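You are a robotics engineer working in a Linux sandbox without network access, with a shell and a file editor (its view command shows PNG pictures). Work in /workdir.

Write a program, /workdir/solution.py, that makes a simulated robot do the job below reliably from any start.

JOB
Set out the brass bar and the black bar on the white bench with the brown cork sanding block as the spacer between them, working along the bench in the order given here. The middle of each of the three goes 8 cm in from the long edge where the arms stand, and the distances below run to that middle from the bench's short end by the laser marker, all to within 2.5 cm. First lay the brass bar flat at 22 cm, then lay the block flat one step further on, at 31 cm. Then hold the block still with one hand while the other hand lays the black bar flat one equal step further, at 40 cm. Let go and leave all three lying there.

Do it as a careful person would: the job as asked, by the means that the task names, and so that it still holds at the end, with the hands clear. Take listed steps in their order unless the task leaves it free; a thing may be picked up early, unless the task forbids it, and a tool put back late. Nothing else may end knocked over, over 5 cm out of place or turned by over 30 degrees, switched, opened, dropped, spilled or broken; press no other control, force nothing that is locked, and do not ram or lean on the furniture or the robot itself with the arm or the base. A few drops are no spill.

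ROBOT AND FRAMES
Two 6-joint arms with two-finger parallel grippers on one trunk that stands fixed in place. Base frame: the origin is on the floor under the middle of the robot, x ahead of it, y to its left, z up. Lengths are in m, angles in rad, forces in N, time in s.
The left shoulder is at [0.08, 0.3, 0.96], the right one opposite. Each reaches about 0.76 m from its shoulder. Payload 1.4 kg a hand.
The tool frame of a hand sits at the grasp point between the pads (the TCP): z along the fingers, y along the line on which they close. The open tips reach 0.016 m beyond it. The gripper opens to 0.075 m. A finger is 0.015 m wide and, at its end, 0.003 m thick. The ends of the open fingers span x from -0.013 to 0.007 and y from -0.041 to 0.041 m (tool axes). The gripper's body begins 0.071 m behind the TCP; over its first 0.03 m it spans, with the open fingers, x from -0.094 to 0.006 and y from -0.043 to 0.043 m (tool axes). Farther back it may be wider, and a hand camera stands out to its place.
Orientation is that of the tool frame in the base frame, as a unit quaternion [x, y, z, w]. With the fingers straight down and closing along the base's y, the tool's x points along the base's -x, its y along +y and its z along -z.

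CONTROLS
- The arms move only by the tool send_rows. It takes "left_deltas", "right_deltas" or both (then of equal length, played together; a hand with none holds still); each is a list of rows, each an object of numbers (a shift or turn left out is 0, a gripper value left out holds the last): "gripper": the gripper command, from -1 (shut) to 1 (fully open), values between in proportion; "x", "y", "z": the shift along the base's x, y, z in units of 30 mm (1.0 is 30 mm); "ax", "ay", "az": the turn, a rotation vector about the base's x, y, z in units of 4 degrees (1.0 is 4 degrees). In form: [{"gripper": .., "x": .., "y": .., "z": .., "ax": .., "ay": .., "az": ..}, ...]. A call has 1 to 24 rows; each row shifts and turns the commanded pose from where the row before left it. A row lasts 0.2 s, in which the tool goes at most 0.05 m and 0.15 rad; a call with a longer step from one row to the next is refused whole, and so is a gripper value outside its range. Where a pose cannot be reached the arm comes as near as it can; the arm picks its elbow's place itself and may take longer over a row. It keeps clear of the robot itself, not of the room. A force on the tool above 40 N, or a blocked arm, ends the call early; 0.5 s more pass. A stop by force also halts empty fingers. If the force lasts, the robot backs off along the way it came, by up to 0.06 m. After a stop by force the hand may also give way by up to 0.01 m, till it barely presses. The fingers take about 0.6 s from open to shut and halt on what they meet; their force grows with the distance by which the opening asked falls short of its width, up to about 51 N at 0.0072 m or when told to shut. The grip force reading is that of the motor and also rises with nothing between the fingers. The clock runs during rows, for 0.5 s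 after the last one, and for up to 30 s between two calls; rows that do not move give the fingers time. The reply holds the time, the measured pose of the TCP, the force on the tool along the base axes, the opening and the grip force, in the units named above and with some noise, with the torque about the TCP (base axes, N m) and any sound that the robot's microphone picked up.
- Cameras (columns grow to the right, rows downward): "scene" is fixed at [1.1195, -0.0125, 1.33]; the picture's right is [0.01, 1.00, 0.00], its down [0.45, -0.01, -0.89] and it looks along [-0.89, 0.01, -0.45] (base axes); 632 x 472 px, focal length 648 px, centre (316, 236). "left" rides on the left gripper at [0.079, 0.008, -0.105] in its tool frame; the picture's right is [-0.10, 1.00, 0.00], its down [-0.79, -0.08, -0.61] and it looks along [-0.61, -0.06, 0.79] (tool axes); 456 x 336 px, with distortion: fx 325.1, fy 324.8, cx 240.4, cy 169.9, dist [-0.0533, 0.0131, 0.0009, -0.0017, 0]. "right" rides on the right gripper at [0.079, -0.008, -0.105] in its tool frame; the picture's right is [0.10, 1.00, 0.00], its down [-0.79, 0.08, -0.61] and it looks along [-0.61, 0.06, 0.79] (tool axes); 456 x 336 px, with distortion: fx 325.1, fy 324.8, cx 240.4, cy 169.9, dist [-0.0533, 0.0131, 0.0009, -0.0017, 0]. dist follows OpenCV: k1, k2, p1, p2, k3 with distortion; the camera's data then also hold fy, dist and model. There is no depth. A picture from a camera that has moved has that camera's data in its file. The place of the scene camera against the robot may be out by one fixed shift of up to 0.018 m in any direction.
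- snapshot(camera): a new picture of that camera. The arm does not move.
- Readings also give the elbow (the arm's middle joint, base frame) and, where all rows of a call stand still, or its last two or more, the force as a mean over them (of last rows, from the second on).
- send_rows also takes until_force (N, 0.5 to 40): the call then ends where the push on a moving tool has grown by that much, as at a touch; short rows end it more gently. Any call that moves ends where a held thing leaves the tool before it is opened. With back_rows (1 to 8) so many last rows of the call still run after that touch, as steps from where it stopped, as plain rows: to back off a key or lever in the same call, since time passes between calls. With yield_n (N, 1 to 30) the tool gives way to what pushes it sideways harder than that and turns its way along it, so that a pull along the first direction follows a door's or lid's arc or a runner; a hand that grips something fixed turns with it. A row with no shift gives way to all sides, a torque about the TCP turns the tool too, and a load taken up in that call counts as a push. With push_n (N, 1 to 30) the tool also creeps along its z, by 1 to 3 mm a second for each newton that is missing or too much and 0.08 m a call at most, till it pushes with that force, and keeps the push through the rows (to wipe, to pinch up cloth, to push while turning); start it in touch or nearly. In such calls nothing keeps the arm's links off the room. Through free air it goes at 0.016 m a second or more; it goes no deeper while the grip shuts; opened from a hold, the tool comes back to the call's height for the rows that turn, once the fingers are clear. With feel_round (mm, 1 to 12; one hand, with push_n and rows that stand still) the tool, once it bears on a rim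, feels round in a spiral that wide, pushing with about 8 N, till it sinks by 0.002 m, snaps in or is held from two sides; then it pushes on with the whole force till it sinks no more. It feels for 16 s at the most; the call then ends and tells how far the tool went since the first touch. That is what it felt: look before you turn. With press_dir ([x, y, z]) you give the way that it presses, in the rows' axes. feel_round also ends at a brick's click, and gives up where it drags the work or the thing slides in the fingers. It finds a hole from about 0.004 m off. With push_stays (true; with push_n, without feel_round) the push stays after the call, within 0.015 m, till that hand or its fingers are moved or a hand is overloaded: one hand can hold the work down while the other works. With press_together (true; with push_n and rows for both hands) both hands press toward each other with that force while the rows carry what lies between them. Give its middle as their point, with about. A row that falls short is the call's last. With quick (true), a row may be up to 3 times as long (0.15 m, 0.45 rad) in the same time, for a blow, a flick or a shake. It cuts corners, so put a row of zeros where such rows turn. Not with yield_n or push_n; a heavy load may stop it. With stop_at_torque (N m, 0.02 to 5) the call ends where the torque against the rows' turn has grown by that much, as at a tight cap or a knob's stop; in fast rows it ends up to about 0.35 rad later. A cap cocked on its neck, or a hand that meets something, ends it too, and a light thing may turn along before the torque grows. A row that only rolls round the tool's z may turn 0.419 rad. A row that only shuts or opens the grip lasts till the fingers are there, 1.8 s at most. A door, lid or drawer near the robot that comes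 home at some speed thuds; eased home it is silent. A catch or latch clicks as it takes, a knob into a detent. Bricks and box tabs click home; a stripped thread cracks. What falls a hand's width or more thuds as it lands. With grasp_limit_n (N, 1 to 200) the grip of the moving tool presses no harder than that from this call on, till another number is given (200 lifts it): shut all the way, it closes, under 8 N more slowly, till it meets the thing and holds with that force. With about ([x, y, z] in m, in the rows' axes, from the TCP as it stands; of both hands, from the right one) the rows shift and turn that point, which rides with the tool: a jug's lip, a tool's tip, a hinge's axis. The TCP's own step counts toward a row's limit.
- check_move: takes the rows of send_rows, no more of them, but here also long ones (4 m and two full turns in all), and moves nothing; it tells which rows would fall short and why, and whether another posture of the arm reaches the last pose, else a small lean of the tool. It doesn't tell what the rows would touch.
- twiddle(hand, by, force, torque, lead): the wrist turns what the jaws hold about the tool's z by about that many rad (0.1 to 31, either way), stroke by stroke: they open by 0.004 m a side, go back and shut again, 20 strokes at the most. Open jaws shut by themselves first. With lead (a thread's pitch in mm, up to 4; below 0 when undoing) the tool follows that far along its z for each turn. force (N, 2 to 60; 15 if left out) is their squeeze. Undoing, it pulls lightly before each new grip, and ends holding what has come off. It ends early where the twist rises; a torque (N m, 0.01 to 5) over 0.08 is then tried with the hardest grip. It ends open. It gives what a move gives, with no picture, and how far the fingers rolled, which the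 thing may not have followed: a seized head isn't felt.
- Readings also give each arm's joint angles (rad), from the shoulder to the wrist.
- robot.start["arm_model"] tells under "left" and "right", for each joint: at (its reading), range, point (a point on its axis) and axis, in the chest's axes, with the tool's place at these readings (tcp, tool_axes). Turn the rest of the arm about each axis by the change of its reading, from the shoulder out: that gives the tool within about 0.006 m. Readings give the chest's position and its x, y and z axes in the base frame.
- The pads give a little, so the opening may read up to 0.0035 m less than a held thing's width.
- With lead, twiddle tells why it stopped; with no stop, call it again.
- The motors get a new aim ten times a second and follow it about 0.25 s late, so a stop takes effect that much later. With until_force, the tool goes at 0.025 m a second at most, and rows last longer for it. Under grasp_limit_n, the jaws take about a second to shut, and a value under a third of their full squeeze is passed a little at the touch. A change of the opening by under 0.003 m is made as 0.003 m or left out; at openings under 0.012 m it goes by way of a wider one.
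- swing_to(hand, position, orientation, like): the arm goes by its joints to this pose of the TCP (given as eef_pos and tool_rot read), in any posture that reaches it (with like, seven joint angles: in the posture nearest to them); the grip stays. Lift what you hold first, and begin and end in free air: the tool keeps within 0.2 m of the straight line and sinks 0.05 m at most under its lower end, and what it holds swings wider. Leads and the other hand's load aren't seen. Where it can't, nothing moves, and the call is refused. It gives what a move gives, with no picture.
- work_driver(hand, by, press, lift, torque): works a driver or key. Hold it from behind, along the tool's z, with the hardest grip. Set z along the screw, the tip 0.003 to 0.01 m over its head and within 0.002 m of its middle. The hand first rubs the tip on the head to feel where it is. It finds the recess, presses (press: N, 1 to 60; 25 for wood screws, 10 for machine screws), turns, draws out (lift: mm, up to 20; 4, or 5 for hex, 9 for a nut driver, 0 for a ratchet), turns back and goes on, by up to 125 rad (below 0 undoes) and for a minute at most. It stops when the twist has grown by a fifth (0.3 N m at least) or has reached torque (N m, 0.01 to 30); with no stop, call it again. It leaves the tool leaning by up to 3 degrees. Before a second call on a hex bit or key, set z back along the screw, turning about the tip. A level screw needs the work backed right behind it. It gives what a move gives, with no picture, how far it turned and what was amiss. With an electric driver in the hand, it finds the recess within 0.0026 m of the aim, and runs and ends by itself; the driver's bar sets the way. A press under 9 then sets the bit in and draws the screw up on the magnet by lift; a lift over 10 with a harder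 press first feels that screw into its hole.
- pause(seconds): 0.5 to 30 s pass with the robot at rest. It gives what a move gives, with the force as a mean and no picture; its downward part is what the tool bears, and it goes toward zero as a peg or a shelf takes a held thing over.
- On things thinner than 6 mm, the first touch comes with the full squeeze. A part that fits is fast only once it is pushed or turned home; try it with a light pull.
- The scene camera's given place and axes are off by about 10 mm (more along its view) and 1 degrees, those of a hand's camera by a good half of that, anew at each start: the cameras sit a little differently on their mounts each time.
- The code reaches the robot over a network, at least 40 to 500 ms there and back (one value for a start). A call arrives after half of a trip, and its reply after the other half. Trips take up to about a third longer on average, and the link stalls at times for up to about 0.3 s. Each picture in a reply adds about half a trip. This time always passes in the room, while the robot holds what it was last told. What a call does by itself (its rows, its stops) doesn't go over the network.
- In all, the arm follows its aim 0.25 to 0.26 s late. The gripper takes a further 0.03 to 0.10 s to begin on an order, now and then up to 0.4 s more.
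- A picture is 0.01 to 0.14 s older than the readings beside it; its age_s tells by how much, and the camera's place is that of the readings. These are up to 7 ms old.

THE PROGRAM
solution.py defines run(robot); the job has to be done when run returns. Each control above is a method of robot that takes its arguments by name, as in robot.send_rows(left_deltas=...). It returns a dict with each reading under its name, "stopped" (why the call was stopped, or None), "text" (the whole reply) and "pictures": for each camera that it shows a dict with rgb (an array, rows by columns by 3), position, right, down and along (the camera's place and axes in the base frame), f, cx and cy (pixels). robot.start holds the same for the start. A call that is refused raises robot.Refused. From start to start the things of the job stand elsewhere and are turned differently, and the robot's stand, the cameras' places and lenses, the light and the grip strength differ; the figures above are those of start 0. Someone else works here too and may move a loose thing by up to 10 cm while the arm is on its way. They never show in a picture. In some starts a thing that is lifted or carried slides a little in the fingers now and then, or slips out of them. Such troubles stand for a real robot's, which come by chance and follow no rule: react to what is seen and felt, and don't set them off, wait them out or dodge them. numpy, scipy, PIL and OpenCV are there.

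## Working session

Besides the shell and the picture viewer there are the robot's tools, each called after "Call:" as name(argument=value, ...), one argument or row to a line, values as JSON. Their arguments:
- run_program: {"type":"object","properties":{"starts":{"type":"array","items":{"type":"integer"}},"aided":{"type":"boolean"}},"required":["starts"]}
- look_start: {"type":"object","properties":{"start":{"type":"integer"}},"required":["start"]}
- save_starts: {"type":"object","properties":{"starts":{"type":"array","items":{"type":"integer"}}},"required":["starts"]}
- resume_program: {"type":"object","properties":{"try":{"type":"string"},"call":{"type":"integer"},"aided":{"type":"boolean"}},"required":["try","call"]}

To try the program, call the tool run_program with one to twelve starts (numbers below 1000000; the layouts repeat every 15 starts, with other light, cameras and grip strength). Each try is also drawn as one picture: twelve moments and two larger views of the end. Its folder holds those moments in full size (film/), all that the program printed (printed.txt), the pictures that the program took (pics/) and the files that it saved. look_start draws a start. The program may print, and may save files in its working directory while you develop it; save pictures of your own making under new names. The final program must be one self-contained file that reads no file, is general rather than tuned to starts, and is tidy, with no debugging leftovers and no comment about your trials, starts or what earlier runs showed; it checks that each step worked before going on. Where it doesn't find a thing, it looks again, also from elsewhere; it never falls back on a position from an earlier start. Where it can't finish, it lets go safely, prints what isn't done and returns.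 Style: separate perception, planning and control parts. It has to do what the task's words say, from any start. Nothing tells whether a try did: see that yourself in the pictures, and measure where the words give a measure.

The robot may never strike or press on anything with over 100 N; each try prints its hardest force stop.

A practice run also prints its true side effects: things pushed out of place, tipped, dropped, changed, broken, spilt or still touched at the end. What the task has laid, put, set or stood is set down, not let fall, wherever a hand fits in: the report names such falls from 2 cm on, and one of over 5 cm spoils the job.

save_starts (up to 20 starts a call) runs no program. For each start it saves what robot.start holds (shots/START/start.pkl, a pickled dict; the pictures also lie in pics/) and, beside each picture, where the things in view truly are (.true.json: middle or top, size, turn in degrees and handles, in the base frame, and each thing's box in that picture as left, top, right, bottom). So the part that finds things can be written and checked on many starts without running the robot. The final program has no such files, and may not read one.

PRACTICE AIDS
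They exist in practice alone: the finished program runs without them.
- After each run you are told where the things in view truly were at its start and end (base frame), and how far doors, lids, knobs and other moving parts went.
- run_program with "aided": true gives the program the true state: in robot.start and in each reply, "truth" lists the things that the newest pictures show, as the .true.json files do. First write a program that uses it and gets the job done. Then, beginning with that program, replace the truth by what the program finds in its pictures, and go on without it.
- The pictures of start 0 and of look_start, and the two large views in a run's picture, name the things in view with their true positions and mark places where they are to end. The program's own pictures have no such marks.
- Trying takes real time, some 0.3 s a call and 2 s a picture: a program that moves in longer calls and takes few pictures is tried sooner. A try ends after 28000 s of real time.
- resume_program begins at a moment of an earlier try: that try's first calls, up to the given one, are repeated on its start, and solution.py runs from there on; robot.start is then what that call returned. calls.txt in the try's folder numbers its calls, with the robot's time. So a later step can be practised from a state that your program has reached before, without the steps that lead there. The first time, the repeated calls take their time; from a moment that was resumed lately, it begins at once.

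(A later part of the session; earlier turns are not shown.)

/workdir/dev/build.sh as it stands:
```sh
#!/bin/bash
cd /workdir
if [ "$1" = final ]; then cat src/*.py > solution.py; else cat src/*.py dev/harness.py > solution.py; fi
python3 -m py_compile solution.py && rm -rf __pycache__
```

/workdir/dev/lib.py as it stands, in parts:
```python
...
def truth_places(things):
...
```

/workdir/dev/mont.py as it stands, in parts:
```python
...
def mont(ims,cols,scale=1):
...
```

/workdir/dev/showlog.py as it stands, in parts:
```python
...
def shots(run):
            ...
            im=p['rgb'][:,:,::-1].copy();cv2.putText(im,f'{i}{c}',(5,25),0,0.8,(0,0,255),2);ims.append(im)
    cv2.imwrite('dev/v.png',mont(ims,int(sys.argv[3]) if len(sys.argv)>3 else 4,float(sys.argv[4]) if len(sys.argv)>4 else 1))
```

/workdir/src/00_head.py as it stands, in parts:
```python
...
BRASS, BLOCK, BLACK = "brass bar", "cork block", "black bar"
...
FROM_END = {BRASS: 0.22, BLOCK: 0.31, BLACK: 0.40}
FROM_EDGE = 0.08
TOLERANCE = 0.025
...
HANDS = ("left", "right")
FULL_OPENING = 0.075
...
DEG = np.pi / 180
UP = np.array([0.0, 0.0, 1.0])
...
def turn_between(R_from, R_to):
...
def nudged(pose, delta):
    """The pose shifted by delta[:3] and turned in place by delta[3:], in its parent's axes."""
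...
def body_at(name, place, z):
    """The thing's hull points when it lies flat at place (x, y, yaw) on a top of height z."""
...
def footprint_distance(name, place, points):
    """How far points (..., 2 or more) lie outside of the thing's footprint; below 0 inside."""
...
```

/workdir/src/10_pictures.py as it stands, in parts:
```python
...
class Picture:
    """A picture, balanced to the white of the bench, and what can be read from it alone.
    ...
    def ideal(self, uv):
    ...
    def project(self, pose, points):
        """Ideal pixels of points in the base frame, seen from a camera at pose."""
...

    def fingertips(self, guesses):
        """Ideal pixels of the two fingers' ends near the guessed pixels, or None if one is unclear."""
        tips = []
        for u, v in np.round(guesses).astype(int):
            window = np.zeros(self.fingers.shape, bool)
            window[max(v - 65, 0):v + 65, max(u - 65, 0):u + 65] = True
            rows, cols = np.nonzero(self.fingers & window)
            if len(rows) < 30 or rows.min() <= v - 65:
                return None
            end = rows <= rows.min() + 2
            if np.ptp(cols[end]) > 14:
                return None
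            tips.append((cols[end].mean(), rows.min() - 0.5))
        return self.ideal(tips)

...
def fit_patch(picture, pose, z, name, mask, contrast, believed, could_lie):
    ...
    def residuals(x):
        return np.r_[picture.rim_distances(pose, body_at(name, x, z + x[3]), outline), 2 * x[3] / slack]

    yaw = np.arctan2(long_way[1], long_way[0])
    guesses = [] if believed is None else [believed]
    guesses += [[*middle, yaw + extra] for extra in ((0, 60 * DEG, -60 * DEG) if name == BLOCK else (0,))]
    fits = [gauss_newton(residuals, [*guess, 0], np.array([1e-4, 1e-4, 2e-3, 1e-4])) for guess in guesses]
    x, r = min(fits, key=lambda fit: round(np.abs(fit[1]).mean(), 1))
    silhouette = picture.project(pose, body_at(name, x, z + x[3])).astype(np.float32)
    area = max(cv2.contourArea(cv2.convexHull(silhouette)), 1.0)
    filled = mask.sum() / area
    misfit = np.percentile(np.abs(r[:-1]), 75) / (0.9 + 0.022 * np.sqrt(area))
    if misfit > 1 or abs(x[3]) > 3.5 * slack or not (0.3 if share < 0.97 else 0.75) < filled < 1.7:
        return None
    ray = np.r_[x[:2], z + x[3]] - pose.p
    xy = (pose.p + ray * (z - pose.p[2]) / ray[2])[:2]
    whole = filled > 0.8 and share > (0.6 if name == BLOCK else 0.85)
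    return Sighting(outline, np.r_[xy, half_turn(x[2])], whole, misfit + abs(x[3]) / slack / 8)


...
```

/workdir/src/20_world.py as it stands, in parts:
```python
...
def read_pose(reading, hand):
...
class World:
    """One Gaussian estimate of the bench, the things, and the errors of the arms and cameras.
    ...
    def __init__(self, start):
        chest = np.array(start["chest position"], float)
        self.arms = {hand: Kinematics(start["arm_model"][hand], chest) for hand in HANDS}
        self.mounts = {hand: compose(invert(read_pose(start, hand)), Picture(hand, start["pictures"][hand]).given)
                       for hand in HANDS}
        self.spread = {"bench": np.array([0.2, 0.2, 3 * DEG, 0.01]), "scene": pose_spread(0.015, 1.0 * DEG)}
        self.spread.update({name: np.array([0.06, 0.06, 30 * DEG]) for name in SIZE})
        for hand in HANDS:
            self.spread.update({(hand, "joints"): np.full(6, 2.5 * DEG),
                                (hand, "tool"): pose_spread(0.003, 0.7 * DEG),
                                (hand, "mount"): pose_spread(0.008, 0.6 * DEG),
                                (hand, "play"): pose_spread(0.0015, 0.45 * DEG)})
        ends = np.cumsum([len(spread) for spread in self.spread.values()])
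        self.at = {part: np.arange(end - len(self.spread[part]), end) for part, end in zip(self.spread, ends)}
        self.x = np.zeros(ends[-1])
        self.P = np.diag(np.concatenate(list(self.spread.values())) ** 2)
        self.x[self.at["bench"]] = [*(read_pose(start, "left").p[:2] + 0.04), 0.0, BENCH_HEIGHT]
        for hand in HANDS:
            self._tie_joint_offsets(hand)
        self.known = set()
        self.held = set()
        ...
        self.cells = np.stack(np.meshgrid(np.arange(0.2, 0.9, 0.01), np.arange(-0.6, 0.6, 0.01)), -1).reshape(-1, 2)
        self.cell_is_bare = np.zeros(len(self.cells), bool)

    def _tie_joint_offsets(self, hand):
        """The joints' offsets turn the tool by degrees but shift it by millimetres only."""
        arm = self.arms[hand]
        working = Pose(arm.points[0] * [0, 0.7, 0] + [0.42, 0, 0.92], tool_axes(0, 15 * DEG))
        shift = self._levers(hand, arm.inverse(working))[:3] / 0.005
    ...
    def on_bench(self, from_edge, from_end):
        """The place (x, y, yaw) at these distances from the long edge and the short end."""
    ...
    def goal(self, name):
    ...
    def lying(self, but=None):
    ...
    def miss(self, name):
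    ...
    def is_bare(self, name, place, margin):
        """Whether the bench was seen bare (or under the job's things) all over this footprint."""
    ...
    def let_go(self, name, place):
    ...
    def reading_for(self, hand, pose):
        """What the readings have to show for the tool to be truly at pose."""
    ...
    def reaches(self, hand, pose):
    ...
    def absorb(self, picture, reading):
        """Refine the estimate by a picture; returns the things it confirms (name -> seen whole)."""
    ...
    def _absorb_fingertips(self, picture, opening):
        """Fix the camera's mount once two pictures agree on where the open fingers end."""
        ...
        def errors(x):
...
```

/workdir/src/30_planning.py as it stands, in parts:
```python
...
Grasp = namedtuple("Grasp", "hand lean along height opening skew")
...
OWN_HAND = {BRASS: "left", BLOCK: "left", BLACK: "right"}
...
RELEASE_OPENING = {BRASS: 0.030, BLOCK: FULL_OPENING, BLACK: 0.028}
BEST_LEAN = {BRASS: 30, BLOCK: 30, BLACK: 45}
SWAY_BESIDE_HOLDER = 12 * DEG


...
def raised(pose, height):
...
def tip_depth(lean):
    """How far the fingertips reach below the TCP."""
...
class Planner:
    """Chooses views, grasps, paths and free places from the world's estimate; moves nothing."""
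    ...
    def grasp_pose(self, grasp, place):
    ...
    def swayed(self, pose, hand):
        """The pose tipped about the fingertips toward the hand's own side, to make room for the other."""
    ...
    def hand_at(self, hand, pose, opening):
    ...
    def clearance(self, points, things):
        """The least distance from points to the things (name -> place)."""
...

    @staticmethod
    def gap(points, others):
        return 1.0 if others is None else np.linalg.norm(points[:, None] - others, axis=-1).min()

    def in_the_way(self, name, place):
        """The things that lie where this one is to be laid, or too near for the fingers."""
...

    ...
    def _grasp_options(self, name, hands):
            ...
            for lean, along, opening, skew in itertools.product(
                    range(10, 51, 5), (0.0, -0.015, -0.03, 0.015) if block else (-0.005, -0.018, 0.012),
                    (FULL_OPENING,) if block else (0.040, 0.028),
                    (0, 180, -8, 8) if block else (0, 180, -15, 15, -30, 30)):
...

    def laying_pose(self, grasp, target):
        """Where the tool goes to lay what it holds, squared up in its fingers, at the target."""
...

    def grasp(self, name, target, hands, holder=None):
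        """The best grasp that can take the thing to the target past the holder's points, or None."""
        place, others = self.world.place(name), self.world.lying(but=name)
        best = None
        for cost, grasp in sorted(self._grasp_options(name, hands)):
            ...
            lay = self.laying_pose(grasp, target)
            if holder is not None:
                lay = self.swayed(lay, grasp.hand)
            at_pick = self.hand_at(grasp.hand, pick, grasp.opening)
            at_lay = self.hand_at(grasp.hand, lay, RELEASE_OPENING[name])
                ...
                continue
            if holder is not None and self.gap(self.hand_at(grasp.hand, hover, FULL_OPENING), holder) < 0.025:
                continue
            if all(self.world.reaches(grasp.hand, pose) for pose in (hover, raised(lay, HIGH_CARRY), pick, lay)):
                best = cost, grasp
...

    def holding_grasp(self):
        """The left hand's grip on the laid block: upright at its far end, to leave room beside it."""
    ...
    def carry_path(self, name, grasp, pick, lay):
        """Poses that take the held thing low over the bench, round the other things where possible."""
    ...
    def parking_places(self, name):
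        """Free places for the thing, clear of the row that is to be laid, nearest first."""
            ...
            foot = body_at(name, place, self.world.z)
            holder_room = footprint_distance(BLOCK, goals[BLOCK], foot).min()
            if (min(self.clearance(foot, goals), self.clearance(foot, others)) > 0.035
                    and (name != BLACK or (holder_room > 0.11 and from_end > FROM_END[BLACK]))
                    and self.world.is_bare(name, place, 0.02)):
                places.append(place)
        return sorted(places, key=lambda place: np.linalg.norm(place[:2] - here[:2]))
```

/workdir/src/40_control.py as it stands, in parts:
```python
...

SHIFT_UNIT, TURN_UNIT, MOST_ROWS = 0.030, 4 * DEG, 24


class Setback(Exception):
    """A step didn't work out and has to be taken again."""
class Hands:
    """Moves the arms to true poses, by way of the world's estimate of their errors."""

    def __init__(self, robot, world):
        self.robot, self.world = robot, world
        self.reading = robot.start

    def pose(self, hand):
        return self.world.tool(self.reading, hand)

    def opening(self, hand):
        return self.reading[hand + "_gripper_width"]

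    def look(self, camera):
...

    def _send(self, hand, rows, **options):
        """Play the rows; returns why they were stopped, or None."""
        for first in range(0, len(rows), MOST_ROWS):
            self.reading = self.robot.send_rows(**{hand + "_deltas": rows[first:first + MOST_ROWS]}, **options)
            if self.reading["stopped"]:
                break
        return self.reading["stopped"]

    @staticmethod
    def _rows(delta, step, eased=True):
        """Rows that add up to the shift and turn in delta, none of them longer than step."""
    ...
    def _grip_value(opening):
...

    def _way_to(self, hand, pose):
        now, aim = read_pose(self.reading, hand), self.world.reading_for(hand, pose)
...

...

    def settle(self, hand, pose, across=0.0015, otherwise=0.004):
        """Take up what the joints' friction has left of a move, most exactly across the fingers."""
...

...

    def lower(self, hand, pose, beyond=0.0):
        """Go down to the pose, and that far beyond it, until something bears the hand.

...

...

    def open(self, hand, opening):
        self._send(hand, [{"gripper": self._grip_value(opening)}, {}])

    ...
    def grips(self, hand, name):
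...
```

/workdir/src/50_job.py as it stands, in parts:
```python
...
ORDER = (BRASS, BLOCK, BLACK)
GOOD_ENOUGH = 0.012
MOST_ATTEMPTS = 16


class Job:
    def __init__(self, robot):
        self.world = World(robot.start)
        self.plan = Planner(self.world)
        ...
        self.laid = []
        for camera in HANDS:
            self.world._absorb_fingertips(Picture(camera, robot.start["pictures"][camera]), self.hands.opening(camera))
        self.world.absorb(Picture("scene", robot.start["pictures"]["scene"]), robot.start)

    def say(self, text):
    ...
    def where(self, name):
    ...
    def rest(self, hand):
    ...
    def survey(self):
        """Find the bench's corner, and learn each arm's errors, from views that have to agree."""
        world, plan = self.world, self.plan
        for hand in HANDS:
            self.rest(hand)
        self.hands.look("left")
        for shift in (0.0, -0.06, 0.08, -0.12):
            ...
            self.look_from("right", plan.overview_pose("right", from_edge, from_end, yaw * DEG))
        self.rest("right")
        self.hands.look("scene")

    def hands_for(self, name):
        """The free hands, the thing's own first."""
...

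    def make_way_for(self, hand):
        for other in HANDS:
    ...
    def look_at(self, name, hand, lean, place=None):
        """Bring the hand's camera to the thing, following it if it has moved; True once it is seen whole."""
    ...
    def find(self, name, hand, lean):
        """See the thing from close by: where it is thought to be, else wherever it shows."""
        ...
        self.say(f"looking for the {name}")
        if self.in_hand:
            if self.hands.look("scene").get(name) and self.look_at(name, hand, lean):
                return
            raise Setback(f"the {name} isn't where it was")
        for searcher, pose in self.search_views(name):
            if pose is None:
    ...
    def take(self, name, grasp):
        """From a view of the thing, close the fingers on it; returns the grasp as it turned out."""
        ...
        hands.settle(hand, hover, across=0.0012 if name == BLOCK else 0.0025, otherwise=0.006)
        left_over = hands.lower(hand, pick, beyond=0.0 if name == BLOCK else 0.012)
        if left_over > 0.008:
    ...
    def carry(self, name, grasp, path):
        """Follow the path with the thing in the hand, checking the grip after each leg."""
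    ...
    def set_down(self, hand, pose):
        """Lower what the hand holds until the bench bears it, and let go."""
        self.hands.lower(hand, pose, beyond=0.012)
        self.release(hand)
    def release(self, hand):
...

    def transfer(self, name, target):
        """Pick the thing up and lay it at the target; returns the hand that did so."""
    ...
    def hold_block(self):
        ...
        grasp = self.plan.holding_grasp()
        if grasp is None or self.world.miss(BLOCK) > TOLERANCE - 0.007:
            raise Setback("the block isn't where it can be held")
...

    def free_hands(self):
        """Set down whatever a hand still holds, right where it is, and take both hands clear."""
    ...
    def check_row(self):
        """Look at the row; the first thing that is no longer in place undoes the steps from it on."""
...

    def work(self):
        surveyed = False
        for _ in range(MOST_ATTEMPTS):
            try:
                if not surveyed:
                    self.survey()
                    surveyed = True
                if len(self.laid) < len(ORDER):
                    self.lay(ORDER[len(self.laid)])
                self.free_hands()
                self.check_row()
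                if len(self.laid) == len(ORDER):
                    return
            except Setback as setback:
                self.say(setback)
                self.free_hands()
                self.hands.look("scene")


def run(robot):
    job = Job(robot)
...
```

```bash
cd /workdir && grep -n "lies 30.8" runs/006_start1/trace.txt; cut -c1-215 runs/006_start1/trace.txt | awk '/^18[0-9] /{f=1} f' | head -130
```

```text
263:>>> the cork block lies 30.8 cm from the end and 7.6 cm from the edge
180 217.1 transfer/take/settle/move left n 1 cmd [-0.9 -2.   0.6] got [ 0.  -0.8 -3. ] true [582.3 131.7 925.4] lean 30 F [-2.5, 1.7, -1.6] w 0.0748 0.1  
181 218.1 lay/transfer/take/lower left n 6 cmd [ -0.7  -1.2 -29.4] got [-0.8 -0.3 -4.9] true [581.5 131.4 920.5] lean 30 F [6.2, -2.1, 1.3] w 0.0748 0.1 7.0 stopped in row 2 (left hand): the force on the tool change
182 219.0 lay/transfer/take/lower left n 5 cmd [  0.1  -0.9 -24.5] got [ 0.  -0.2 -4. ] true [581.5 131.2 916.5] lean 30 F [5.4, -3.0, 0.6] w 0.0748 0.1 9.0 stopped in row 2 (left hand): the force on the tool change
183 220.6 lay/transfer/take/lower left n 5 cmd [  0.1  -0.7 -20.5] got [ -0.5  -1.4 -23. ] true [580.9 129.9 893.5] lean 30 F [6.7, -2.0, 0.9] w 0.0748 0.0 11.0 
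184 222.3 lay/transfer/take/shut left n 2 cmd [0 0 0] got [ 0.2 -0.1 -0.1] true [581.1 129.8 893.4] lean 30 F [6.9, -2.8, 1.3] w 0.0612 54.7  
185 223.6 lay/transfer/carry/move left n 2 cmd [ 0.   0.1 21.8] got [ 0.2  0.5 19.7] true [581.4 130.2 913.2] lean 30 F [-0.1, 0.9, -1.5] w 0.0612 55.1  
186 225.4 lay/transfer/carry/move left n 6 cmd [-37.2 -66.5   2.2] got [-37.3 -67.4   2. ] true [545.1  62.6 915.1] lean 30 F [6.2, -3.8, 1.0] w 0.0612 55.2  
187 228.1 lay/transfer/carry/move left n 10 cmd [-114.2  -31.8    0.3] got [-114.3  -32.3    0.9] true [430.7  28.8 915.9] lean 30 F [6.7, -4.8, 0.6] w 0.0612 54.9  
188 230.1 lay/transfer/set_down/lower left n 7 cmd [  0.2   0.4 -34.6] got [ -0.1  -0.5 -21. ] true [430.6  28.4 894.9] lean 31 F [3.3, -3.2, 3.6] w 0.0612 54.9 7.0 
189 231.5 lay/transfer/set_down/lower left n 3 cmd [  0.3   0.9 -13.6] got [-1.   1.3 -0.1] true [429.6  29.7 894.8] lean 31 F [-0.1, -0.7, 1.2] w 0.0612 54.8 9.0 stopped in row 3 (left hand): the force on the tool 
190 232.5 transfer/set_down/release/open left n 2 cmd [0 0 0] got [0. 0. 0.] true [429.6  29.7 894.8] lean 31 F [-1.2, 1.6, -0.4] w 0.075 0.1  
191 234.3 transfer/set_down/release/move left n 6 cmd [-0.1  0.2 41.9] got [ 0.7 -0.4 32.5] true [430.4  29.2 927.3] lean 30 F [-3.3, 4.6, -4.1] w 0.075 0.0  
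192 235.1 look_at/look_from/travel/move left n 1 cmd [-2.2  0.  15. ] got [-1.5 -0.9 12.6] true [428.9  28.3 939.9] lean 30 F [-1.8, 2.0, -3.3] w 0.075 0.1  
193 236.3 look_at/look_from/travel/move left n 3 cmd [-48.7   1.7  54.6] got [-48.6   1.8  60. ] true [ 379.9   29.1 1000.7] lean 21 F [0.6, 0.2, -3.1] w 0.075 0.1  
194 find/look_at/look_from/look/look {'camera': 'left'}
      seen [348.8 338.5   0.4 872.5] [30, 27] brass1 [423. 119.   0.] e[0. 1. 0.] | cork 1 [428.  31.   0.] e[3. 2. 0.] hints ['black bar']
>>> the cork block lies 30.8 cm from the end and 7.6 cm from the edge
195 239.7 free_hands/rest/travel/move left n 12 cmd [-75.2 275.   -3.1] got [-75.9 273.3   2.1] true [ 299.3  298.5 1002.5] lean 6 F [1.7, -1.7, 1.5] w 0.075 0.1  
196 run/work/check_row/look/look {'camera': 'scene'}
      seen [348.9 338.5   0.4 872.5] [31, 28] brass1 [423. 119.   0.] e[0. 1. 0.] | cork 1 [427.  31.   0.] e[2. 2. 0.] | black1 [535. -75.   1.] e[4. 2. 1.] hints ['black bar']
197 243.2 look_at/look_from/travel/move right n 12 cmd [172.8 221.7 -51.9] got [171.9 219.7 -51.1] true [473.9 -77.3 943.2] lean 42 F [-2.8, -1.8, -0.4] w 0.075 0.0  
198 find/look_at/look_from/look/look {'camera': 'right'}
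      seen [348.7 338.8   0.4 872.9] [31, 28] black1 [534. -74.   0.] e[3. 3. 0.] hints ['black bar']
>>> moving the black bar out of the way
199 245.3 look_at/look_from/travel/move right n 1 cmd [1.4 1.9 3.6] got [2.5 1.9 2.5] true [475.3 -74.9 941.7] lean 42 F [-3.5, -3.0, -2.1] w 0.075 0.1  
200 find/look_at/look_from/look/look {'camera': 'right'}
      seen [348.7 338.9   0.4 872.9] [31, 28] black1 [534. -74.   0.] e[3. 3. 0.] hints ['black bar']
201 lay/park/transfer/look/look {'camera': 'scene'}
      seen [348.8 338.9   0.4 872.9] [32, 29] brass1 [423. 119.   0.] e[-0.  1.  0.] | cork 1 [426.  31.   0.] e[1. 2. 0.] | black1 [534. -74.   0.] e[3. 3. 0.] hints ['black bar']
202 247.4 park/transfer/take/move right n 4 cmd [ 54.5   0.6 -20.6] got [ 52.    1.1 -17.1] true [526.9 -73.8 923.9] lean 45 F [-3.9, -2.0, -1.0] w 0.075 0.1  
203 park/transfer/take/look/look {'camera': 'right'}
      seen [348.7 338.9   0.4 873. ] [32, 29] black0 [534. -74.   0.] e[3. 3. 0.] hints ['black bar']
204 248.9 park/transfer/take/move right n 3 cmd [  2.7  -2.8 -12.2] got [ 5.6 -0.1 -5.3] true [532.1 -71.7 919.3] lean 46 F [-0.1, 0.7, 2.3] w 0.04 0.0  
205 249.7 transfer/take/settle/move right n 1 cmd [-2.9 -2.7 -6.9] got [ -3.2  -3.3 -10.8] true [528.9 -75.1 908.6] lean 45 F [-2.7, -1.3, 0.7] w 0.04 0.0  
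206 251.6 park/transfer/take/lower right n 7 cmd [  0.5   0.7 -32. ] got [  0.6   0.9 -18.4] true [529.3 -74.2 890.1] lean 45 F [-6.2, -3.8, -1.1] w 0.04 0.1 7.0 stopped in row 7 (right hand): the force on the tool 
207 252.8 park/transfer/take/lower right n 3 cmd [ -0.1  -0.2 -13.6] got [ 0.7 -0.2 -0.6] true [530.  -74.4 889.5] lean 45 F [-1.8, 0.7, 6.1] w 0.0398 0.0 9.0 
208 254.0 park/transfer/take/lower right n 3 cmd [ -0.8   0.  -13. ] got [-0.3 -0.1 -0.7] true [529.7 -74.5 888.8] lean 46 F [-2.3, 0.2, 9.9] w 0.0396 0.1 11.0 
209 255.2 park/transfer/take/lower right n 3 cmd [ -0.5   0.1 -12.3] got [-0.3  0.4 -1. ] true [529.4 -74.1 887.8] lean 46 F [-5.1, -2.2, 13.1] w 0.0396 0.1 11.0 
210 256.5 park/transfer/take/lower right n 3 cmd [ -0.2  -0.3 -11.3] got [ 0.3  0.  -0.4] true [529.7 -74.1 887.4] lean 46 F [-13.5, -6.7, 14.1] w 0.0396 0.0 11.0 
211 257.7 park/transfer/take/shut right n 2 cmd [0 0 0] got [13.1  6.4  0. ] true [542.7 -67.6 887.1] lean 49 F [-5.6, -1.9, 10.7] w 0.0118 55.5  
212 258.9 park/transfer/carry/move right n 2 cmd [-0.  -0.1 21.9] got [-1.5 -1.9  1.9] true [541.2 -69.5 889.1] lean 48 F [-5.7, -3.1, 2.0] w 0.0116 55.1  
213 259.9 park/transfer/carry/move right n 2 cmd [ 1.5  1.8 20. ] got [-2.3 -1.5  1.4] true [539.  -71.  890.5] lean 47 F [-1.0, -1.2, -0.5] w 0.0116 55.3  
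214 261.6 park/transfer/carry/move right n 5 cmd [ 36.3 -38.9  18.8] got [ 23.7 -41.6  13.8] true [ 563.  -112.5  904.2] lean 43 F [-7.4, -2.6, -0.1] w 0.0116 54.9  
215 262.6 transfer/carry/settle/move right n 2 cmd [12.6  2.7  5. ] got [9.9 3.2 3.6] true [ 572.8 -109.3  907.7] lean 44 F [-8.7, -3.0, -1.8] w 0.0116 55.3  
216 264.6 park/transfer/set_down/lower right n 7 cmd [  2.9  -0.4 -32.5] got [ 11.3   2.5 -17. ] true [ 583.9 -106.7  890.4] lean 47 F [-0.9, -0.4, -0.8] w 0.0116 54.8 7.0 stopped in row 7 (right hand): the force on
217 266.0 park/transfer/set_down/lower right n 4 cmd [ -8.4  -2.9 -15.5] got [0.9 0.8 0.7] true [ 584.8 -105.9  891.1] lean 47 F [-0.6, -0.3, 0.3] w 0.0116 54.8 9.0 stopped in row 4 (right hand): the force on the to
218 267.2 transfer/set_down/release/open right n 2 cmd [0 0 0] got [-0.7 -0.1 -0.5] true [ 584.1 -106.   890.6] lean 47 F [1.9, 1.2, 0.1] w 0.0276 0.0  
219 268.4 transfer/set_down/release/move right n 3 cmd [-0.  -0.  17.9] got [-2.6 -2.1  5.7] true [ 581.6 -108.1  896.4] lean 46 F [-3.9, -1.4, -3.1] w 0.0276 0.1  
220 269.6 make_way_for/rest/travel/move right n 3 cmd [-10.3  -0.1  46.3] got [-8.2 -0.2 48.1] true [ 573.7 -108.2  944.7] lean 46 F [0.1, -0.4, -4.5] w 0.0276 0.0  
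221 273.0 make_way_for/rest/travel/move right n 14 cmd [-275.7 -188.3   49.9] got [-272.3 -186.8   59.5] true [ 303.4 -298.5 1007.5] lean 6 F [5.1, 1.5, 3.5] w 0.0276 0.1  
222 276.1 look_at/look_from/travel/move left n 12 cmd [  72.8 -272.    -6. ] got [  70.8 -270.7   -5.8] true [372.7  32.2 996. ] lean 20 F [-0.4, 1.1, -0.6] w 0.075 0.0  
223 find/look_at/look_from/look/look {'camera': 'left'}
      seen [348.8 338.8   0.4 873. ] [32, 29] brass1 [423. 119.   0.] e[-0.  1.  0.] | cork 1 [426.  31.   0.] e[1. 2. 0.] hints []
224 278.3 lay/hold_block/take/move left n 6 cmd [ 88.8  -2.  -59.2] got [ 91.3  -5.  -55.3] true [464.8  28.2 941.6] lean 14 F [-6.4, 4.7, -1.5] w 0.075 0.0  
225 lay/hold_block/take/look/look {'camera': 'left'}
      seen [348.8 338.8   0.4 873. ] [32, 29]  hints []
>>> the cork block is no longer under the hand
226 281.7 free_hands/rest/travel/move left n 13 cmd [-162.2  277.    55.1] got [-160.6  279.1   49.7] true [301.3 302.3 992.4] lean 4 F [0.9, -0.3, 0.1] w 0.075 0.0  
227 run/run/work/look/look {'camera': 'scene'}
      seen [348.8 338.8   0.4 873.2] [33, 30] brass1 [423. 119.   0.] e[-0.  1.  0.] | cork 1 [426.  31.   0.] e[1. 2. 0.] | black1 [ 587. -106.    2.] e[3. 3. 0.] hints []
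228 285.2 look_at/look_from/travel/move right n 12 cmd [226.1 187.6 -61.8] got [220.7 184.3 -60.8] true [ 521.8 -111.3  944.2] lean 41 F [-4.0, -2.8, -1.1] w 0.0748 0.1  
229 find/look_at/look_from/look/look {'camera': 'right'}
      seen [348.8 338.8   0.4 873.1] [33, 30] black1 [ 587. -106.    2.] e[ 3.  3. -0.] hints []
230 288.5 make_way_for/rest/travel/move right n 12 cmd [-223.6 -184.3   51. ] got [-218.1 -179.9   50.1] true [ 305.4 -295.5  997.1] lean 5 F [0.6, 0.8, -0.2] w 0.0748 0.0  
231 291.6 look_at/look_from/travel/move left n 12 cmd [  70.6 -275.7    4.2] got [  67.2 -274.1    8.1] true [371.2  32.5 999.9] lean 20 F [1.4, -0.9, 1.0] w 0.075 0.1  
232 find/look_at/look_from/look/look {'camera': 'left'}
      seen [348.9 338.7   0.4 873.1] [33, 30] brass1 [423. 119.   0.] e[-0.  1.  0.] | cork 1 [426.  31.   0.] e[1. 2. 0.] hints []
233 293.8 lay/hold_block/take/move left n 6 cmd [ 91.   -2.4 -61.9] got [ 91.4  -5.9 -59.1] true [462.6  27.6 940.6] lean 14 F [-8.5, 5.9, -2.3] w 0.075 0.0  
234 lay/hold_block/take/look/look {'camera': 'left'}
      seen [348.9 338.7   0.4 873.1] [33, 30]  hints []
>>> the cork block is no longer under the hand
235 297.2 free_hands/rest/travel/move left n 13 cmd [-159.9  277.8   56.6] got [-157.1  278.    49.1] true [302.6 300.5 990.3] lean 4 F [1.1, -0.6, -0.3] w 0.075 0.1  
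236 run/run/work/look/look {'camera': 'scene'}
      seen [349.  338.7   0.4 873.1] [34, 31] brass1 [423. 119.   0.] e[-0.  1.  0.] | cork 1 [426.  31.   0.] e[1. 2. 0.] | black1 [ 588. -106.    2.] e[ 4.  3. -0.] hints []
237 300.6 look_at/look_from/travel/move right n 12 cmd [223.6 185.2 -51.3] got [219.  181.1 -48.3] true [ 522.8 -111.7  946.1] lean 42 F [-4.2, -2.3, -0.2] w 0.0748 0.2  
238 find/look_at/look_from/look/look {'camera': 'right'}
      seen [348.9 338.8   0.4 873.1] [34, 31] black1 [ 588. -106.    2.] e[ 4.  3. -0.] hints []
239 303.9 make_way_for/rest/travel/move right n 12 cmd [-224.5 -185.5   49.1] got [-219.1 -180.4   45.7] true [ 305.3 -294.9  994.6] lean 6 F [3.5, 0.9, 1.0] w 0.0748 0.1  
240 306.9 look_at/look_from/travel/move left n 12 cmd [  69.4 -273.9    6.2] got [  67.3 -272.4   11.7] true [ 372.7   32.4 1001.5] lean 20 F [-1.3, 2.3, -1.4] w 0.075 0.1  
241 find/look_at/look_from/look/look {'camera': 'left'}
      seen [349.  338.8   0.4 873.1] [34, 31] brass1 [423. 119.   0.] e[-0.  1.  0.] | cork 1 [426.  31.   0.] e[1. 2. 0.] hints ['black bar']
242 309.3 lay/hold_block/take/move left n 6 cmd [ 89.8  -2.1 -63.6] got [ 89.3  -2.7 -64.8] true [461.7  30.6 936.5] lean 14 F [-8.0, 5.1, -3.1] w 0.075 0.1  
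243 lay/hold_block/take/look/look {'camera': 'left'}
      seen [349.  338.8   0.4 873.1] [34, 31]  hints ['black bar']
>>> the cork block is no longer under the hand
244 312.7 free_hands/rest/travel/move left n 13 cmd [-159.3  274.6   60.7] got [-154.   273.7   58.7] true [305.1 299.4 995.8] lean 5 F [3.3, -1.5, 1.2] w 0.075 0.0  
245 run/run/work/look/look {'camera': 'scene'}
      seen [349.1 338.8   0.4 873.1] [35, 32] brass1 [423. 119.   0.] e[-0.  1.  0.] | cork 1 [426.  31.   0.] e[1. 2. 0.] | black1 [ 588. -106.    2.] e[ 4.  3. -0.] hints ['black bar']
246 316.1 look_at/look_from/travel/move right n 12 cmd [224.1 184.4 -48.5] got [219.7 179.5 -45.5] true [ 523.2 -112.6  946. ] lean 41 F [-5.6, -2.5, -1.5] w 0.0748 0.0  
247 find/look_at/look_from/look/look {'camera': 'right'}
      seen [349.  338.8   0.4 873.1] [35, 32] black1 [ 588. -106.    2.] e[ 4.  3. -0.] hints ['black bar']
248 319.4 make_way_for/rest/travel/move right n 12 cmd [-225.  -184.4   48.8] got [-219.9 -179.9   47.4] true [ 305.  -295.5  996.6] lean 6 F [3.5, 1.3, 0.9] w 0.0748 0.1  
249 322.4 look_at/look_from/travel/move left n 12 cmd [  67.2 -272.4    0.6] got [  63.7 -270.7    3.4] true [371.4  32.6 998.8] lean 19 F [-3.3, 5.0, -3.6] w 0.075 0.0  
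250 find/look_at/look_from/look/look {'camera': 'left'}
      seen [349.1 338.8   0.4 873. ] [35, 32] brass1 [423. 119.   0.] e[0. 1. 0.] | cork 1 [426.  31.   0.] e[1. 2. 0.] hints ['black bar']
251 324.7 lay/hold_block/take/move left n 6 cmd [ 91.5  -2.2 -61.3] got [ 89.2  -4.3 -60.7] true [460.1  29.2 938.2] lean 14 F [-4.6, 2.3, -0.8] w 0.075 0.1  
252 lay/hold_block/take/look/look {'camera': 'left'}
      seen [349.1 338.8   0.4 873. ] [35, 32]  hints ['black bar']
>>> the cork block is no longer under the hand
253 328.0 free_hands/rest/travel/move left n 13 cmd [-158.   276.    59.4] got [-152.9  277.    54.5] true [304.8 301.3 992.9] lean 4 F [2.4, -0.7, 0.8] w 0.075 0.0  
254 run/run/work/look/look {'camera': 'scene'}
      seen [349.2 338.8   0.4 873. ] [36, 33] brass1 [423. 119.   0.] e[0. 1. 0.] | cork 1 [426.  31.   0.] e[1. 2. 0.] | black1 [ 588. -106.    2.] e[ 4.  3. -0.] hints ['black bar']
>>> brass bar: 22.0 cm from the end and 7.3 cm from the edge
>>> cork block: 30.8 cm from the end and 7.5 cm from the edge
>>> NOT DONE: the black bar isn't laid
```

```bash
cd /workdir && cat > dev/pick.py <<'EOF'
import sys;sys.path.insert(0,'dev')
from showlog import *
want=[int(a) for a in sys.argv[2].split(',')]
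ims=[]
for i,c,p,l,t in shots(sys.argv[1]):
    if i in want:
        im=p['rgb'][:,:,::-1].copy();cv2.putText(im,f'{i}{c}',(5,25),0,0.8,(0,0,255),2);ims.append(im)
cv2.imwrite('dev/v.png',mont(ims,int(sys.argv[3]) if len(sys.argv)>3 else 3,float(sys.argv[4]) if len(sys.argv)>4 else 1))
EOF
python3 dev/pick.py 006_start1 25,50,203,223,225,243 3
```

```text
(no output)
```

View /workdir/dev/v.png

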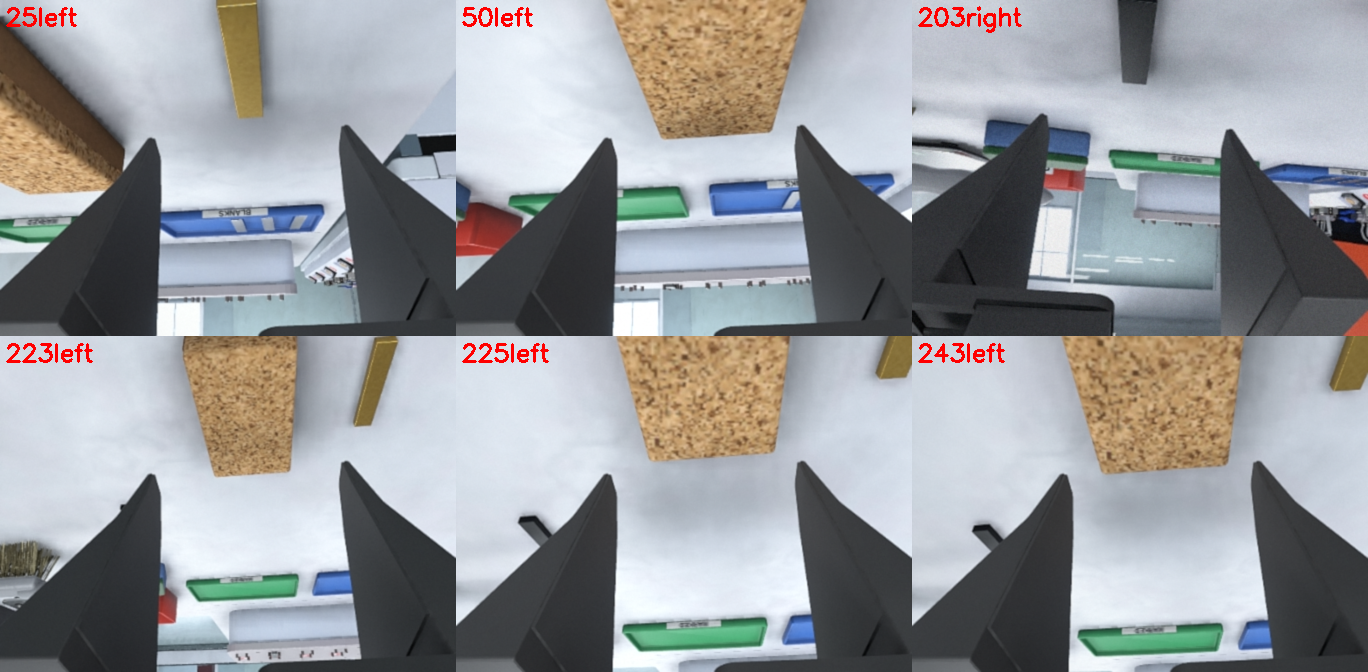

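```bash
cd /workdir && export OMP_NUM_THREADS=1 OPENBLAS_NUM_THREADS=1 && cat > dev/t9.py <<'EOF'
exec(open('dev/lib.py').read())
L=pickle.load(open('runs/006_start1/log.pkl','rb'))
W=World(L[0][2]);W.x[W.at['bench']]=[0.35,0.34,0,0.875];P=Planner(W)
for xe in (0.30,0.35,0.40):
  for ye in (0.29,0.39):
    W.x[W.at['bench']]=[xe,ye,0,0.875]
    W.x[W.at[BLOCK]]=W.goal(BLOCK)
    h=P.holding_grasp()
    hp=P.hand_at('left',P.grasp_pose(h,W.goal(BLOCK)),0.062)
    out=[]
    for lean in range(10,56,5):
        g=Grasp('right',lean*DEG,-0.005,tip_depth(lean*DEG),0.04,0)
        lay=P.swayed(P.laying_pose(g,W.goal(BLACK)),'right')
        out.append('%d:%.0f%s'%(lean,1000*min(P.gap(P.hand_at('right',raised(lay,dz),0.028),hp) for dz in (0,0.01,0.02)),'' if W.reaches('right',lay) else 'x'))
    print(xe,ye,round(h.lean/DEG),h.along,*out)
import glob
for s in range(15):
    T=json.load(open(glob.glob(f'shots/{s}/pics/*scene.true.json')[0]))
    T=T if isinstance(T,list) else T.get('things',T)
    br=[t for t in T if 'brush' in t['name']]
    tp=truth_places(T)
    xe,ye=(br[0]['centre'][0]-0.292,br[0]['centre'][1]+0.61) if br else (0,0)
    print(s,round(xe,3),round(ye,3),{k[:5]:(round(v[0]-xe,3),round(ye-v[1],3)) for k,v in tp.items()})
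EOF
python3 dev/t9.py
```

```text
0.3 0.29 10 0.036 10:9 15:7 20:5 25:8 30:12 35:17 40:21 45:25 50:28 55:31
0.3 0.39 10 0.036 10:9 15:7 20:5 25:8 30:12 35:17 40:21 45:25 50:28 55:31
0.35 0.29 19 0.036 10:9 15:11 20:10 25:7 30:5 35:8 40:12 45:15 50:18 55:21
0.35 0.39 10 0.036 10:9 15:7 20:5 25:8 30:12 35:17 40:21 45:25 50:28 55:31
0.4 0.29 31 0.036 10:10 15:4 20:8 25:14 30:12 35:9 40:5 45:5 50:7 55:9
0.4 0.39 16 0.036 10:8 15:10 20:8 25:5 30:6 35:10 40:15 45:18 50:21 55:25
0 0.35 0.29 {'brass': (np.float64(0.159), np.float64(0.116)), 'cork ': (np.float64(0.227), np.float64(0.19)), 'black': (np.float64(0.192), np.float64(0.433))}
1 0.35 0.34 {'brass': (np.float64(0.212), np.float64(0.101)), 'cork ': (np.float64(0.228), np.float64(0.214)), 'black': (np.float64(0.181), np.float64(0.417))}
2 0.35 0.34 {'brass': (np.float64(0.175), np.float64(0.114)), 'cork ': (np.float64(0.223), np.float64(0.218)), 'black': (np.float64(0.154), np.float64(0.445))}
3 0.35 0.39 {'brass': (np.float64(0.191), np.float64(0.124)), 'cork ': (np.float64(0.25), np.float64(0.201)), 'black': (np.float64(0.211), np.float64(0.579))}
4 0.35 0.39 {'brass': (np.float64(0.186), np.float64(0.123)), 'cork ': (np.float64(0.223), np.float64(0.223)), 'black': (np.float64(0.173), np.float64(0.453))}
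5 0.4 0.34 {'brass': (np.float64(0.157), np.float64(0.099)), 'cork ': (np.float64(0.231), np.float64(0.214)), 'black': (np.float64(0.157), np.float64(0.485))}
6 0.3 0.34 {'brass': (np.float64(0.232), np.float64(0.115)), 'cork ': (np.float64(0.257), np.float64(0.223)), 'black': (np.float64(0.214), np.float64(0.553))}
7 0.35 0.34 {'brass': (np.float64(0.203), np.float64(0.103)), 'cork ': (np.float64(0.226), np.float64(0.2)), 'black': (np.float64(0.181), np.float64(0.628))}
8 0.35 0.34 {'brass': (np.float64(0.156), np.float64(0.123)), 'cork ': (np.float64(0.205), np.float64(0.196)), 'black': (np.float64(0.172), np.float64(0.614))}
9 0.3 0.34 {'brass': (np.float64(0.224), np.float64(0.12)), 'cork ': (np.float64(0.252), np.float64(0.203)), 'black': (np.float64(0.208), np.float64(0.451))}
10 0.35 0.39 {'brass': (np.float64(0.166), np.float64(0.098)), 'cork ': (np.float64(0.244), np.float64(0.206)), 'black': (np.float64(0.191), np.float64(0.576))}
11 0.4 0.39 {'brass': (np.float64(0.131), np.float64(0.094)), 'cork ': (np.float64(0.189), np.float64(0.204)), 'black': (np.float64(0.133), np.float64(0.604))}
12 0.4 0.39 {'brass': (np.float64(0.183), np.float64(0.117)), 'cork ': (np.float64(0.233), np.float64(0.208)), 'black': (np.float64(0.195), np.float64(0.573))}
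13 0.3 0.34 {'brass': (np.float64(0.114), np.float64(0.092)), 'cork ': (np.float64(0.139), np.float64(0.217)), 'black': (np.float64(0.107), np.float64(0.482))}
14 0.35 0.34 {'brass': (np.float64(0.223), np.float64(0.126)), 'cork ': (np.float64(0.275), np.float64(0.226)), 'black': (np.float64(0.241), np.float64(0.442))}
```

```bash
cd /workdir && cp -r src dev/src_v1 && python3 - <<'EOF'
import re
def sub(path,a,b):
    s=open(path).read();assert s.count(a)==1,(path,a,s.count(a));open(path,'w').write(s.replace(a,b))
# ---- pictures: fill ratio within the picture
sub('src/10_pictures.py','''    def fingertips(self, guesses):''','''    def areas(self, pose, body):
        """The area of the body's silhouette in pixels: in all, and within the picture."""
        height, width = self.light.shape
        frame = self.ideal([(0, 0), (width, 0), (width, height), (0, height)]).astype(np.float32)
        hull = cv2.convexHull(self.project(pose, body).astype(np.float32))
        return max(cv2.contourArea(hull), 1.0), max(cv2.intersectConvexConvex(hull, frame)[0], 1.0)

    def fingertips(self, guesses):''')
sub('src/10_pictures.py','''    silhouette = picture.project(pose, body_at(name, x, z + x[3])).astype(np.float32)
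    area = max(cv2.contourArea(cv2.convexHull(silhouette)), 1.0)
    filled = mask.sum() / area
    misfit = np.percentile(np.abs(r[:-1]), 75) / (0.9 + 0.022 * np.sqrt(area))
''','''    area, in_view = picture.areas(pose, body_at(name, x, z + x[3]))
    filled = mask.sum() / in_view
    misfit = np.percentile(np.abs(r[:-1]), 75) / (0.9 + 0.022 * np.sqrt(in_view))
''')
sub('src/10_pictures.py','''    whole = filled > 0.8 and share''','''    whole = mask.sum() > 0.8 * area and share''')
# ---- world: start pictures
sub('src/20_world.py','''        self.cell_is_bare = np.zeros(len(self.cells), bool)

''','''        self.cell_is_bare = np.zeros(len(self.cells), bool)
        for hand in HANDS:
            self._absorb_fingertips(Picture(hand, start["pictures"][hand]), start[hand + "_gripper_width"])
        self.absorb(Picture("scene", start["pictures"]["scene"]), start)

''')
# ---- planning
sub('src/30_planning.py','''BEST_LEAN = {BRASS: 30, BLOCK: 30, BLACK: 45}
''','''BEST_LEAN = {BRASS: 30, BLOCK: 30, BLACK: 45}
LEAST_LEAN = {BRASS: 10, BLOCK: 10, BLACK: 40}
''')
sub('src/30_planning.py','''    @staticmethod
    def gap(points, others):
        return 1.0 if others is None else np.linalg.norm(points[:, None] - others, axis=-1).min()

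''','')
sub('src/30_planning.py','''                    range(10, 51, 5), (0.0, -0.015, -0.03, 0.015) if block else (-0.005, -0.018, 0.012),
''','''                    range(LEAST_LEAN[name], 51, 5),
                    (0.0, -0.015, -0.03, 0.015) if block else (-0.005, -0.018, 0.012),
''')
sub('src/30_planning.py','''    def grasp(self, name, target, hands, holder=None):
        """The best grasp that can take the thing to the target past the holder's points, or None."""
        place, others = self.world.place(name), self.world.lying(but=name)
''','''    def grasp(self, name, target, hands, place=None):
        """The best grasp that can take the thing from its place to the target, or None."""
        place = self.world.place(name) if place is None else place
        others = self.world.lying(but=name)
''')
sub('src/30_planning.py','''            if holder is not None:
                lay = self.swayed(lay, grasp.hand)
''','')
sub('src/30_planning.py','''            if holder is not None and self.gap(self.hand_at(grasp.hand, hover, FULL_OPENING), holder) < 0.025:
                continue
''','')
sub('src/30_planning.py','''            holder_room = footprint_distance(BLOCK, goals[BLOCK], foot).min()
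            if (min(self.clearance(foot, goals), self.clearance(foot, others)) > 0.035
                    and (name != BLACK or (holder_room > 0.11 and from_end > FROM_END[BLACK]))
                    and self.world.is_bare(name, place, 0.02)):
                places.append(place)
''','''            room = min(self.clearance(foot, goals), self.clearance(foot, others))
            if room > 0.035 and self.world.is_bare(name, place, 0.02):
                places.append(place)
''')
# ---- control
s=open('src/40_control.py').read()
s=s.replace('''    """Moves the arms to true poses, by way of the world's estimate of their errors."""

    def __init__(self, robot, world):
        self.robot, self.world = robot, world
        self.reading = robot.start
''','''    """Moves the arms to true poses, by way of the world's estimate of their errors.

    The joints are soft: a hand sent a little beyond what it touches presses on it lightly.  A touch
    is told by the tool no longer following its aim, as friction swamps the reading of the force.
    """

    def __init__(self, robot, world):
        self.robot, self.world = robot, world
        self.reading = robot.start
        self.pressed_to = {}
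''')
s=s.replace('''    def _send(self, hand, rows, **options):
        """Play the rows; returns why they were stopped, or None."""
        for first in range(0, len(rows), MOST_ROWS):
            self.reading = self.robot.send_rows(**{hand + "_deltas": rows[first:first + MOST_ROWS]}, **options)
            if self.reading["stopped"]:
                break
        return self.reading["stopped"]
''','''    def _send(self, hand, rows):
        for first in range(0, len(rows), MOST_ROWS):
            self.reading = self.robot.send_rows(**{hand + "_deltas": rows[first:first + MOST_ROWS]})
            if self.reading["stopped"]:
                self.pressed_to.pop(hand, None)
                raise Setback(f"the {hand} hand was stopped ({self.reading['stopped']})")
''')
a=s.index('    def _way_to');b=s.index('    def settle')
s=s[:a]+'''    def _aim(self, hand):
        """What the readings would show if nothing held the hand up."""
        return self.pressed_to.get(hand) or read_pose(self.reading, hand)

    def _way_to(self, hand, pose):
        now, aim = self._aim(hand), self.world.reading_for(hand, pose)
        return np.r_[aim.p - now.p, turn_between(now.R, aim.R)]

    def move(self, hand, pose, step=0.04, opening=None):
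        rows = self._rows(self._way_to(hand, pose), step)
        if opening is not None:
            rows[0]["gripper"] = self._grip_value(opening)
        self.pressed_to.pop(hand, None)
        self._send(hand, rows)

'''+s[b:]
a=s.index('    def lower');b=s.index('    def open(')
s=s[:a]+'''    def _push(self, hand, way):
        self.pressed_to[hand] = nudged(self._aim(hand), way)
        self._send(hand, self._rows(way, 0.006, eased=False))

    def press(self, hand):
        """Set the aim a little lower; returns whether the tool has followed it."""
        before = self.pose(hand).p[2]
        self._push(hand, np.r_[-UP * PRESS_STEP, 0.0, 0.0, 0.0])
        return before - self.pose(hand).p[2] > PRESS_STEP / 3

    def lower(self, hand, pose, beyond=0.0):
        """Go down to the pose, and that far beyond, until something bears the hand; returns the height left."""
        self._push(hand, self._way_to(hand, raised(pose, -beyond / 3)))
        for _ in range(5):
            if self.pose(hand).p[2] < pose.p[2] - beyond + 0.003 or not self.press(hand):
                break
        return self.pose(hand).p[2] - pose.p[2]

'''+s[b:]
s=s.replace('''SHIFT_UNIT, TURN_UNIT, MOST_ROWS = 0.030, 4 * DEG, 24
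''','''SHIFT_UNIT, TURN_UNIT, MOST_ROWS = 0.030, 4 * DEG, 24
PRESS_STEP = 0.005
''')
open('src/40_control.py','w').write(s)
# ---- job
s=open('src/50_job.py').read()
s=s.replace('''        for camera in HANDS:
            self.world._absorb_fingertips(Picture(camera, robot.start["pictures"][camera]), self.hands.opening(camera))
        self.world.absorb(Picture("scene", robot.start["pictures"]["scene"]), robot.start)
''','')
s=s.replace('''MOST_ATTEMPTS = 16
''','''WAITING_OFFSET = 0.08
MOST_ATTEMPTS = 16
''')
s=s.replace("beyond=0.0 if name == BLOCK else 0.012","beyond=0.0 if name == BLOCK else BEYOND_BENCH").replace("self.hands.lower(hand, pose, beyond=0.012)","self.hands.lower(hand, pose, beyond=BEYOND_BENCH)")
s=s.replace('''WAITING_OFFSET = 0.08
''','''WAITING_OFFSET = 0.08
BEYOND_BENCH = 0.018
''')
a=s.index('    def transfer');b=s.index('    def free_hands')
s=s[:a]+'''    def pick_up(self, name, target, hands):
        """Find the thing and grip it so that it can be laid at the target; returns the grasp."""
        grasp = self.plan.grasp(name, target, hands)
        hand = grasp.hand if grasp else hands[0]
        self.find(name, hand, grasp.lean if grasp else BEST_LEAN[name] * DEG)
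        self.hands.look("scene")
        grasp = self.plan.grasp(name, target, [hand])
        if grasp is None or self.plan.in_the_way(name, target):
            raise Setback(f"no clear way to take the {name} where it goes")
        return self.take(name, grasp)

    def transfer(self, name, target):
        """Pick the thing up and lay it at the target; returns the hand that did so."""
        grasp = self.pick_up(name, target, hands_for(name))
        lay = self.plan.laying_pose(grasp, target)
        self.carry(name, grasp, self.plan.carry_path(name, grasp, self.hands.pose(grasp.hand), lay))
        self.set_down(grasp.hand, lay)
        self.world.let_go(name, target)
        return grasp.hand

    def park(self, name):
        """Move the thing to a free place from which its own hand can take it to its goal."""
        self.say(f"moving the {name} aside")
        plan = self.plan
        for place in plan.parking_places(name)[:40]:
            if plan.grasp(name, self.world.goal(name), [OWN_HAND[name]], place) and plan.grasp(name, place, hands_for(name)):
                self.transfer(name, place)
                return
        raise Setback(f"no free place for the {name}")

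    def hold_block(self):
        if not self.look_at(BLOCK, "left", 20 * DEG) or self.world.miss(BLOCK) > STILL_IN_PLACE:
            raise Setback("the block is no longer where it was laid")
        grasp = self.plan.holding_grasp()
        if grasp is None:
            raise Setback("the block can't be reached to hold it")
        self.take(BLOCK, grasp)
        self.hands.press("left")
        self.say("holding the block")

    def lay_beside_held_block(self):
        """Bring the black bar near, hold the block with the left hand, and lay the bar with the right."""
        world, plan, hands = self.world, self.plan, self.hands
        if not plan.grasp(BLACK, world.goal(BLACK), ["right"]) and plan.grasp(BLACK, world.place(BLACK), ["left"]):
            self.park(BLACK)
        grasp = self.pick_up(BLACK, world.goal(BLACK), ["right"])
        waiting = plan.laying_pose(grasp, world.on_bench(FROM_EDGE, FROM_END[BLACK] + WAITING_OFFSET))
        self.carry(BLACK, grasp, plan.carry_path(BLACK, grasp, hands.pose("right"), waiting))
        self.hold_block()
        lay = plan.swayed(plan.laying_pose(grasp, world.goal(BLACK)), "right")
        self.carry(BLACK, grasp, [raised(lay, 0.016)])
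        self.set_down("right", lay)
        world.let_go(BLACK, world.goal(BLACK))
        hands.move("right", raised(waiting, 0.045), step=0.02)
        still_held = hands.grips("left", BLOCK)
        self.release("left")
        if not still_held:
            raise Setback("the block wasn't held throughout")
        return "right"

    def lay(self, name):
        """One step of the job, with a look at the result; raises Setback unless the thing lies right."""
        world = self.world
        if name not in world.known:
            self.find(name, OWN_HAND[name], BEST_LEAN[name] * DEG)
        for other in self.plan.in_the_way(name, world.goal(name)):
            self.park(other)
        hand = self.lay_beside_held_block() if name == BLACK else self.transfer(name, world.goal(name))
        self.find(name, hand, 20 * DEG)
        self.say(f"the {name} lies {self.where(name)}")
        if world.miss(name) > GOOD_ENOUGH:
            raise Setback(f"the {name} is {1000 * world.miss(name):.0f} mm off")
        self.laid.append(name)

'''+s[b:]
a=s.index('    def hands_for');b=s.index('    def make_way_for')
s=s[:a]+s[b:]
s=s.replace('''

class Job:''','''

def hands_for(name):
    """Both hands, the thing's own first."""
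    return sorted(HANDS, key=lambda hand: hand != OWN_HAND[name])


class Job:''')
s=s.replace('''        if self.in_hand:
            if self.hands.look("scene").get(name) and self.look_at(name, hand, lean):
                return
            raise Setback(f"the {name} isn't where it was")
''','')
s=s.replace("GOOD_ENOUGH = 0.012\n","GOOD_ENOUGH = 0.012\nSTILL_IN_PLACE = TOLERANCE - 0.008\n").replace("> TOLERANCE - 0.007","> STILL_IN_PLACE")
a=s.index('    def work(self)');b=s.index('def run(')
s=s[:a]+'''    def work(self):
        surveyed = False
        for _ in range(MOST_ATTEMPTS):
            try:
                self.free_hands()
                if not surveyed:
                    self.survey()
                    surveyed = True
                self.check_row()
                if len(self.laid) == len(ORDER):
                    return
                self.lay(ORDER[len(self.laid)])
            except Setback as setback:
                self.say(setback)


'''+s[b:]
s=s.replace('''        for hand in HANDS:
            self.rest(hand)
        self.hands.look("left")''','''        self.hands.look("left")''').replace('''        self.rest("right")
        self.hands.look("scene")
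''','''        self.rest("right")
''')
open('src/50_job.py','w').write(s)
EOF
dev/build.sh
```

```text
(no output)
```

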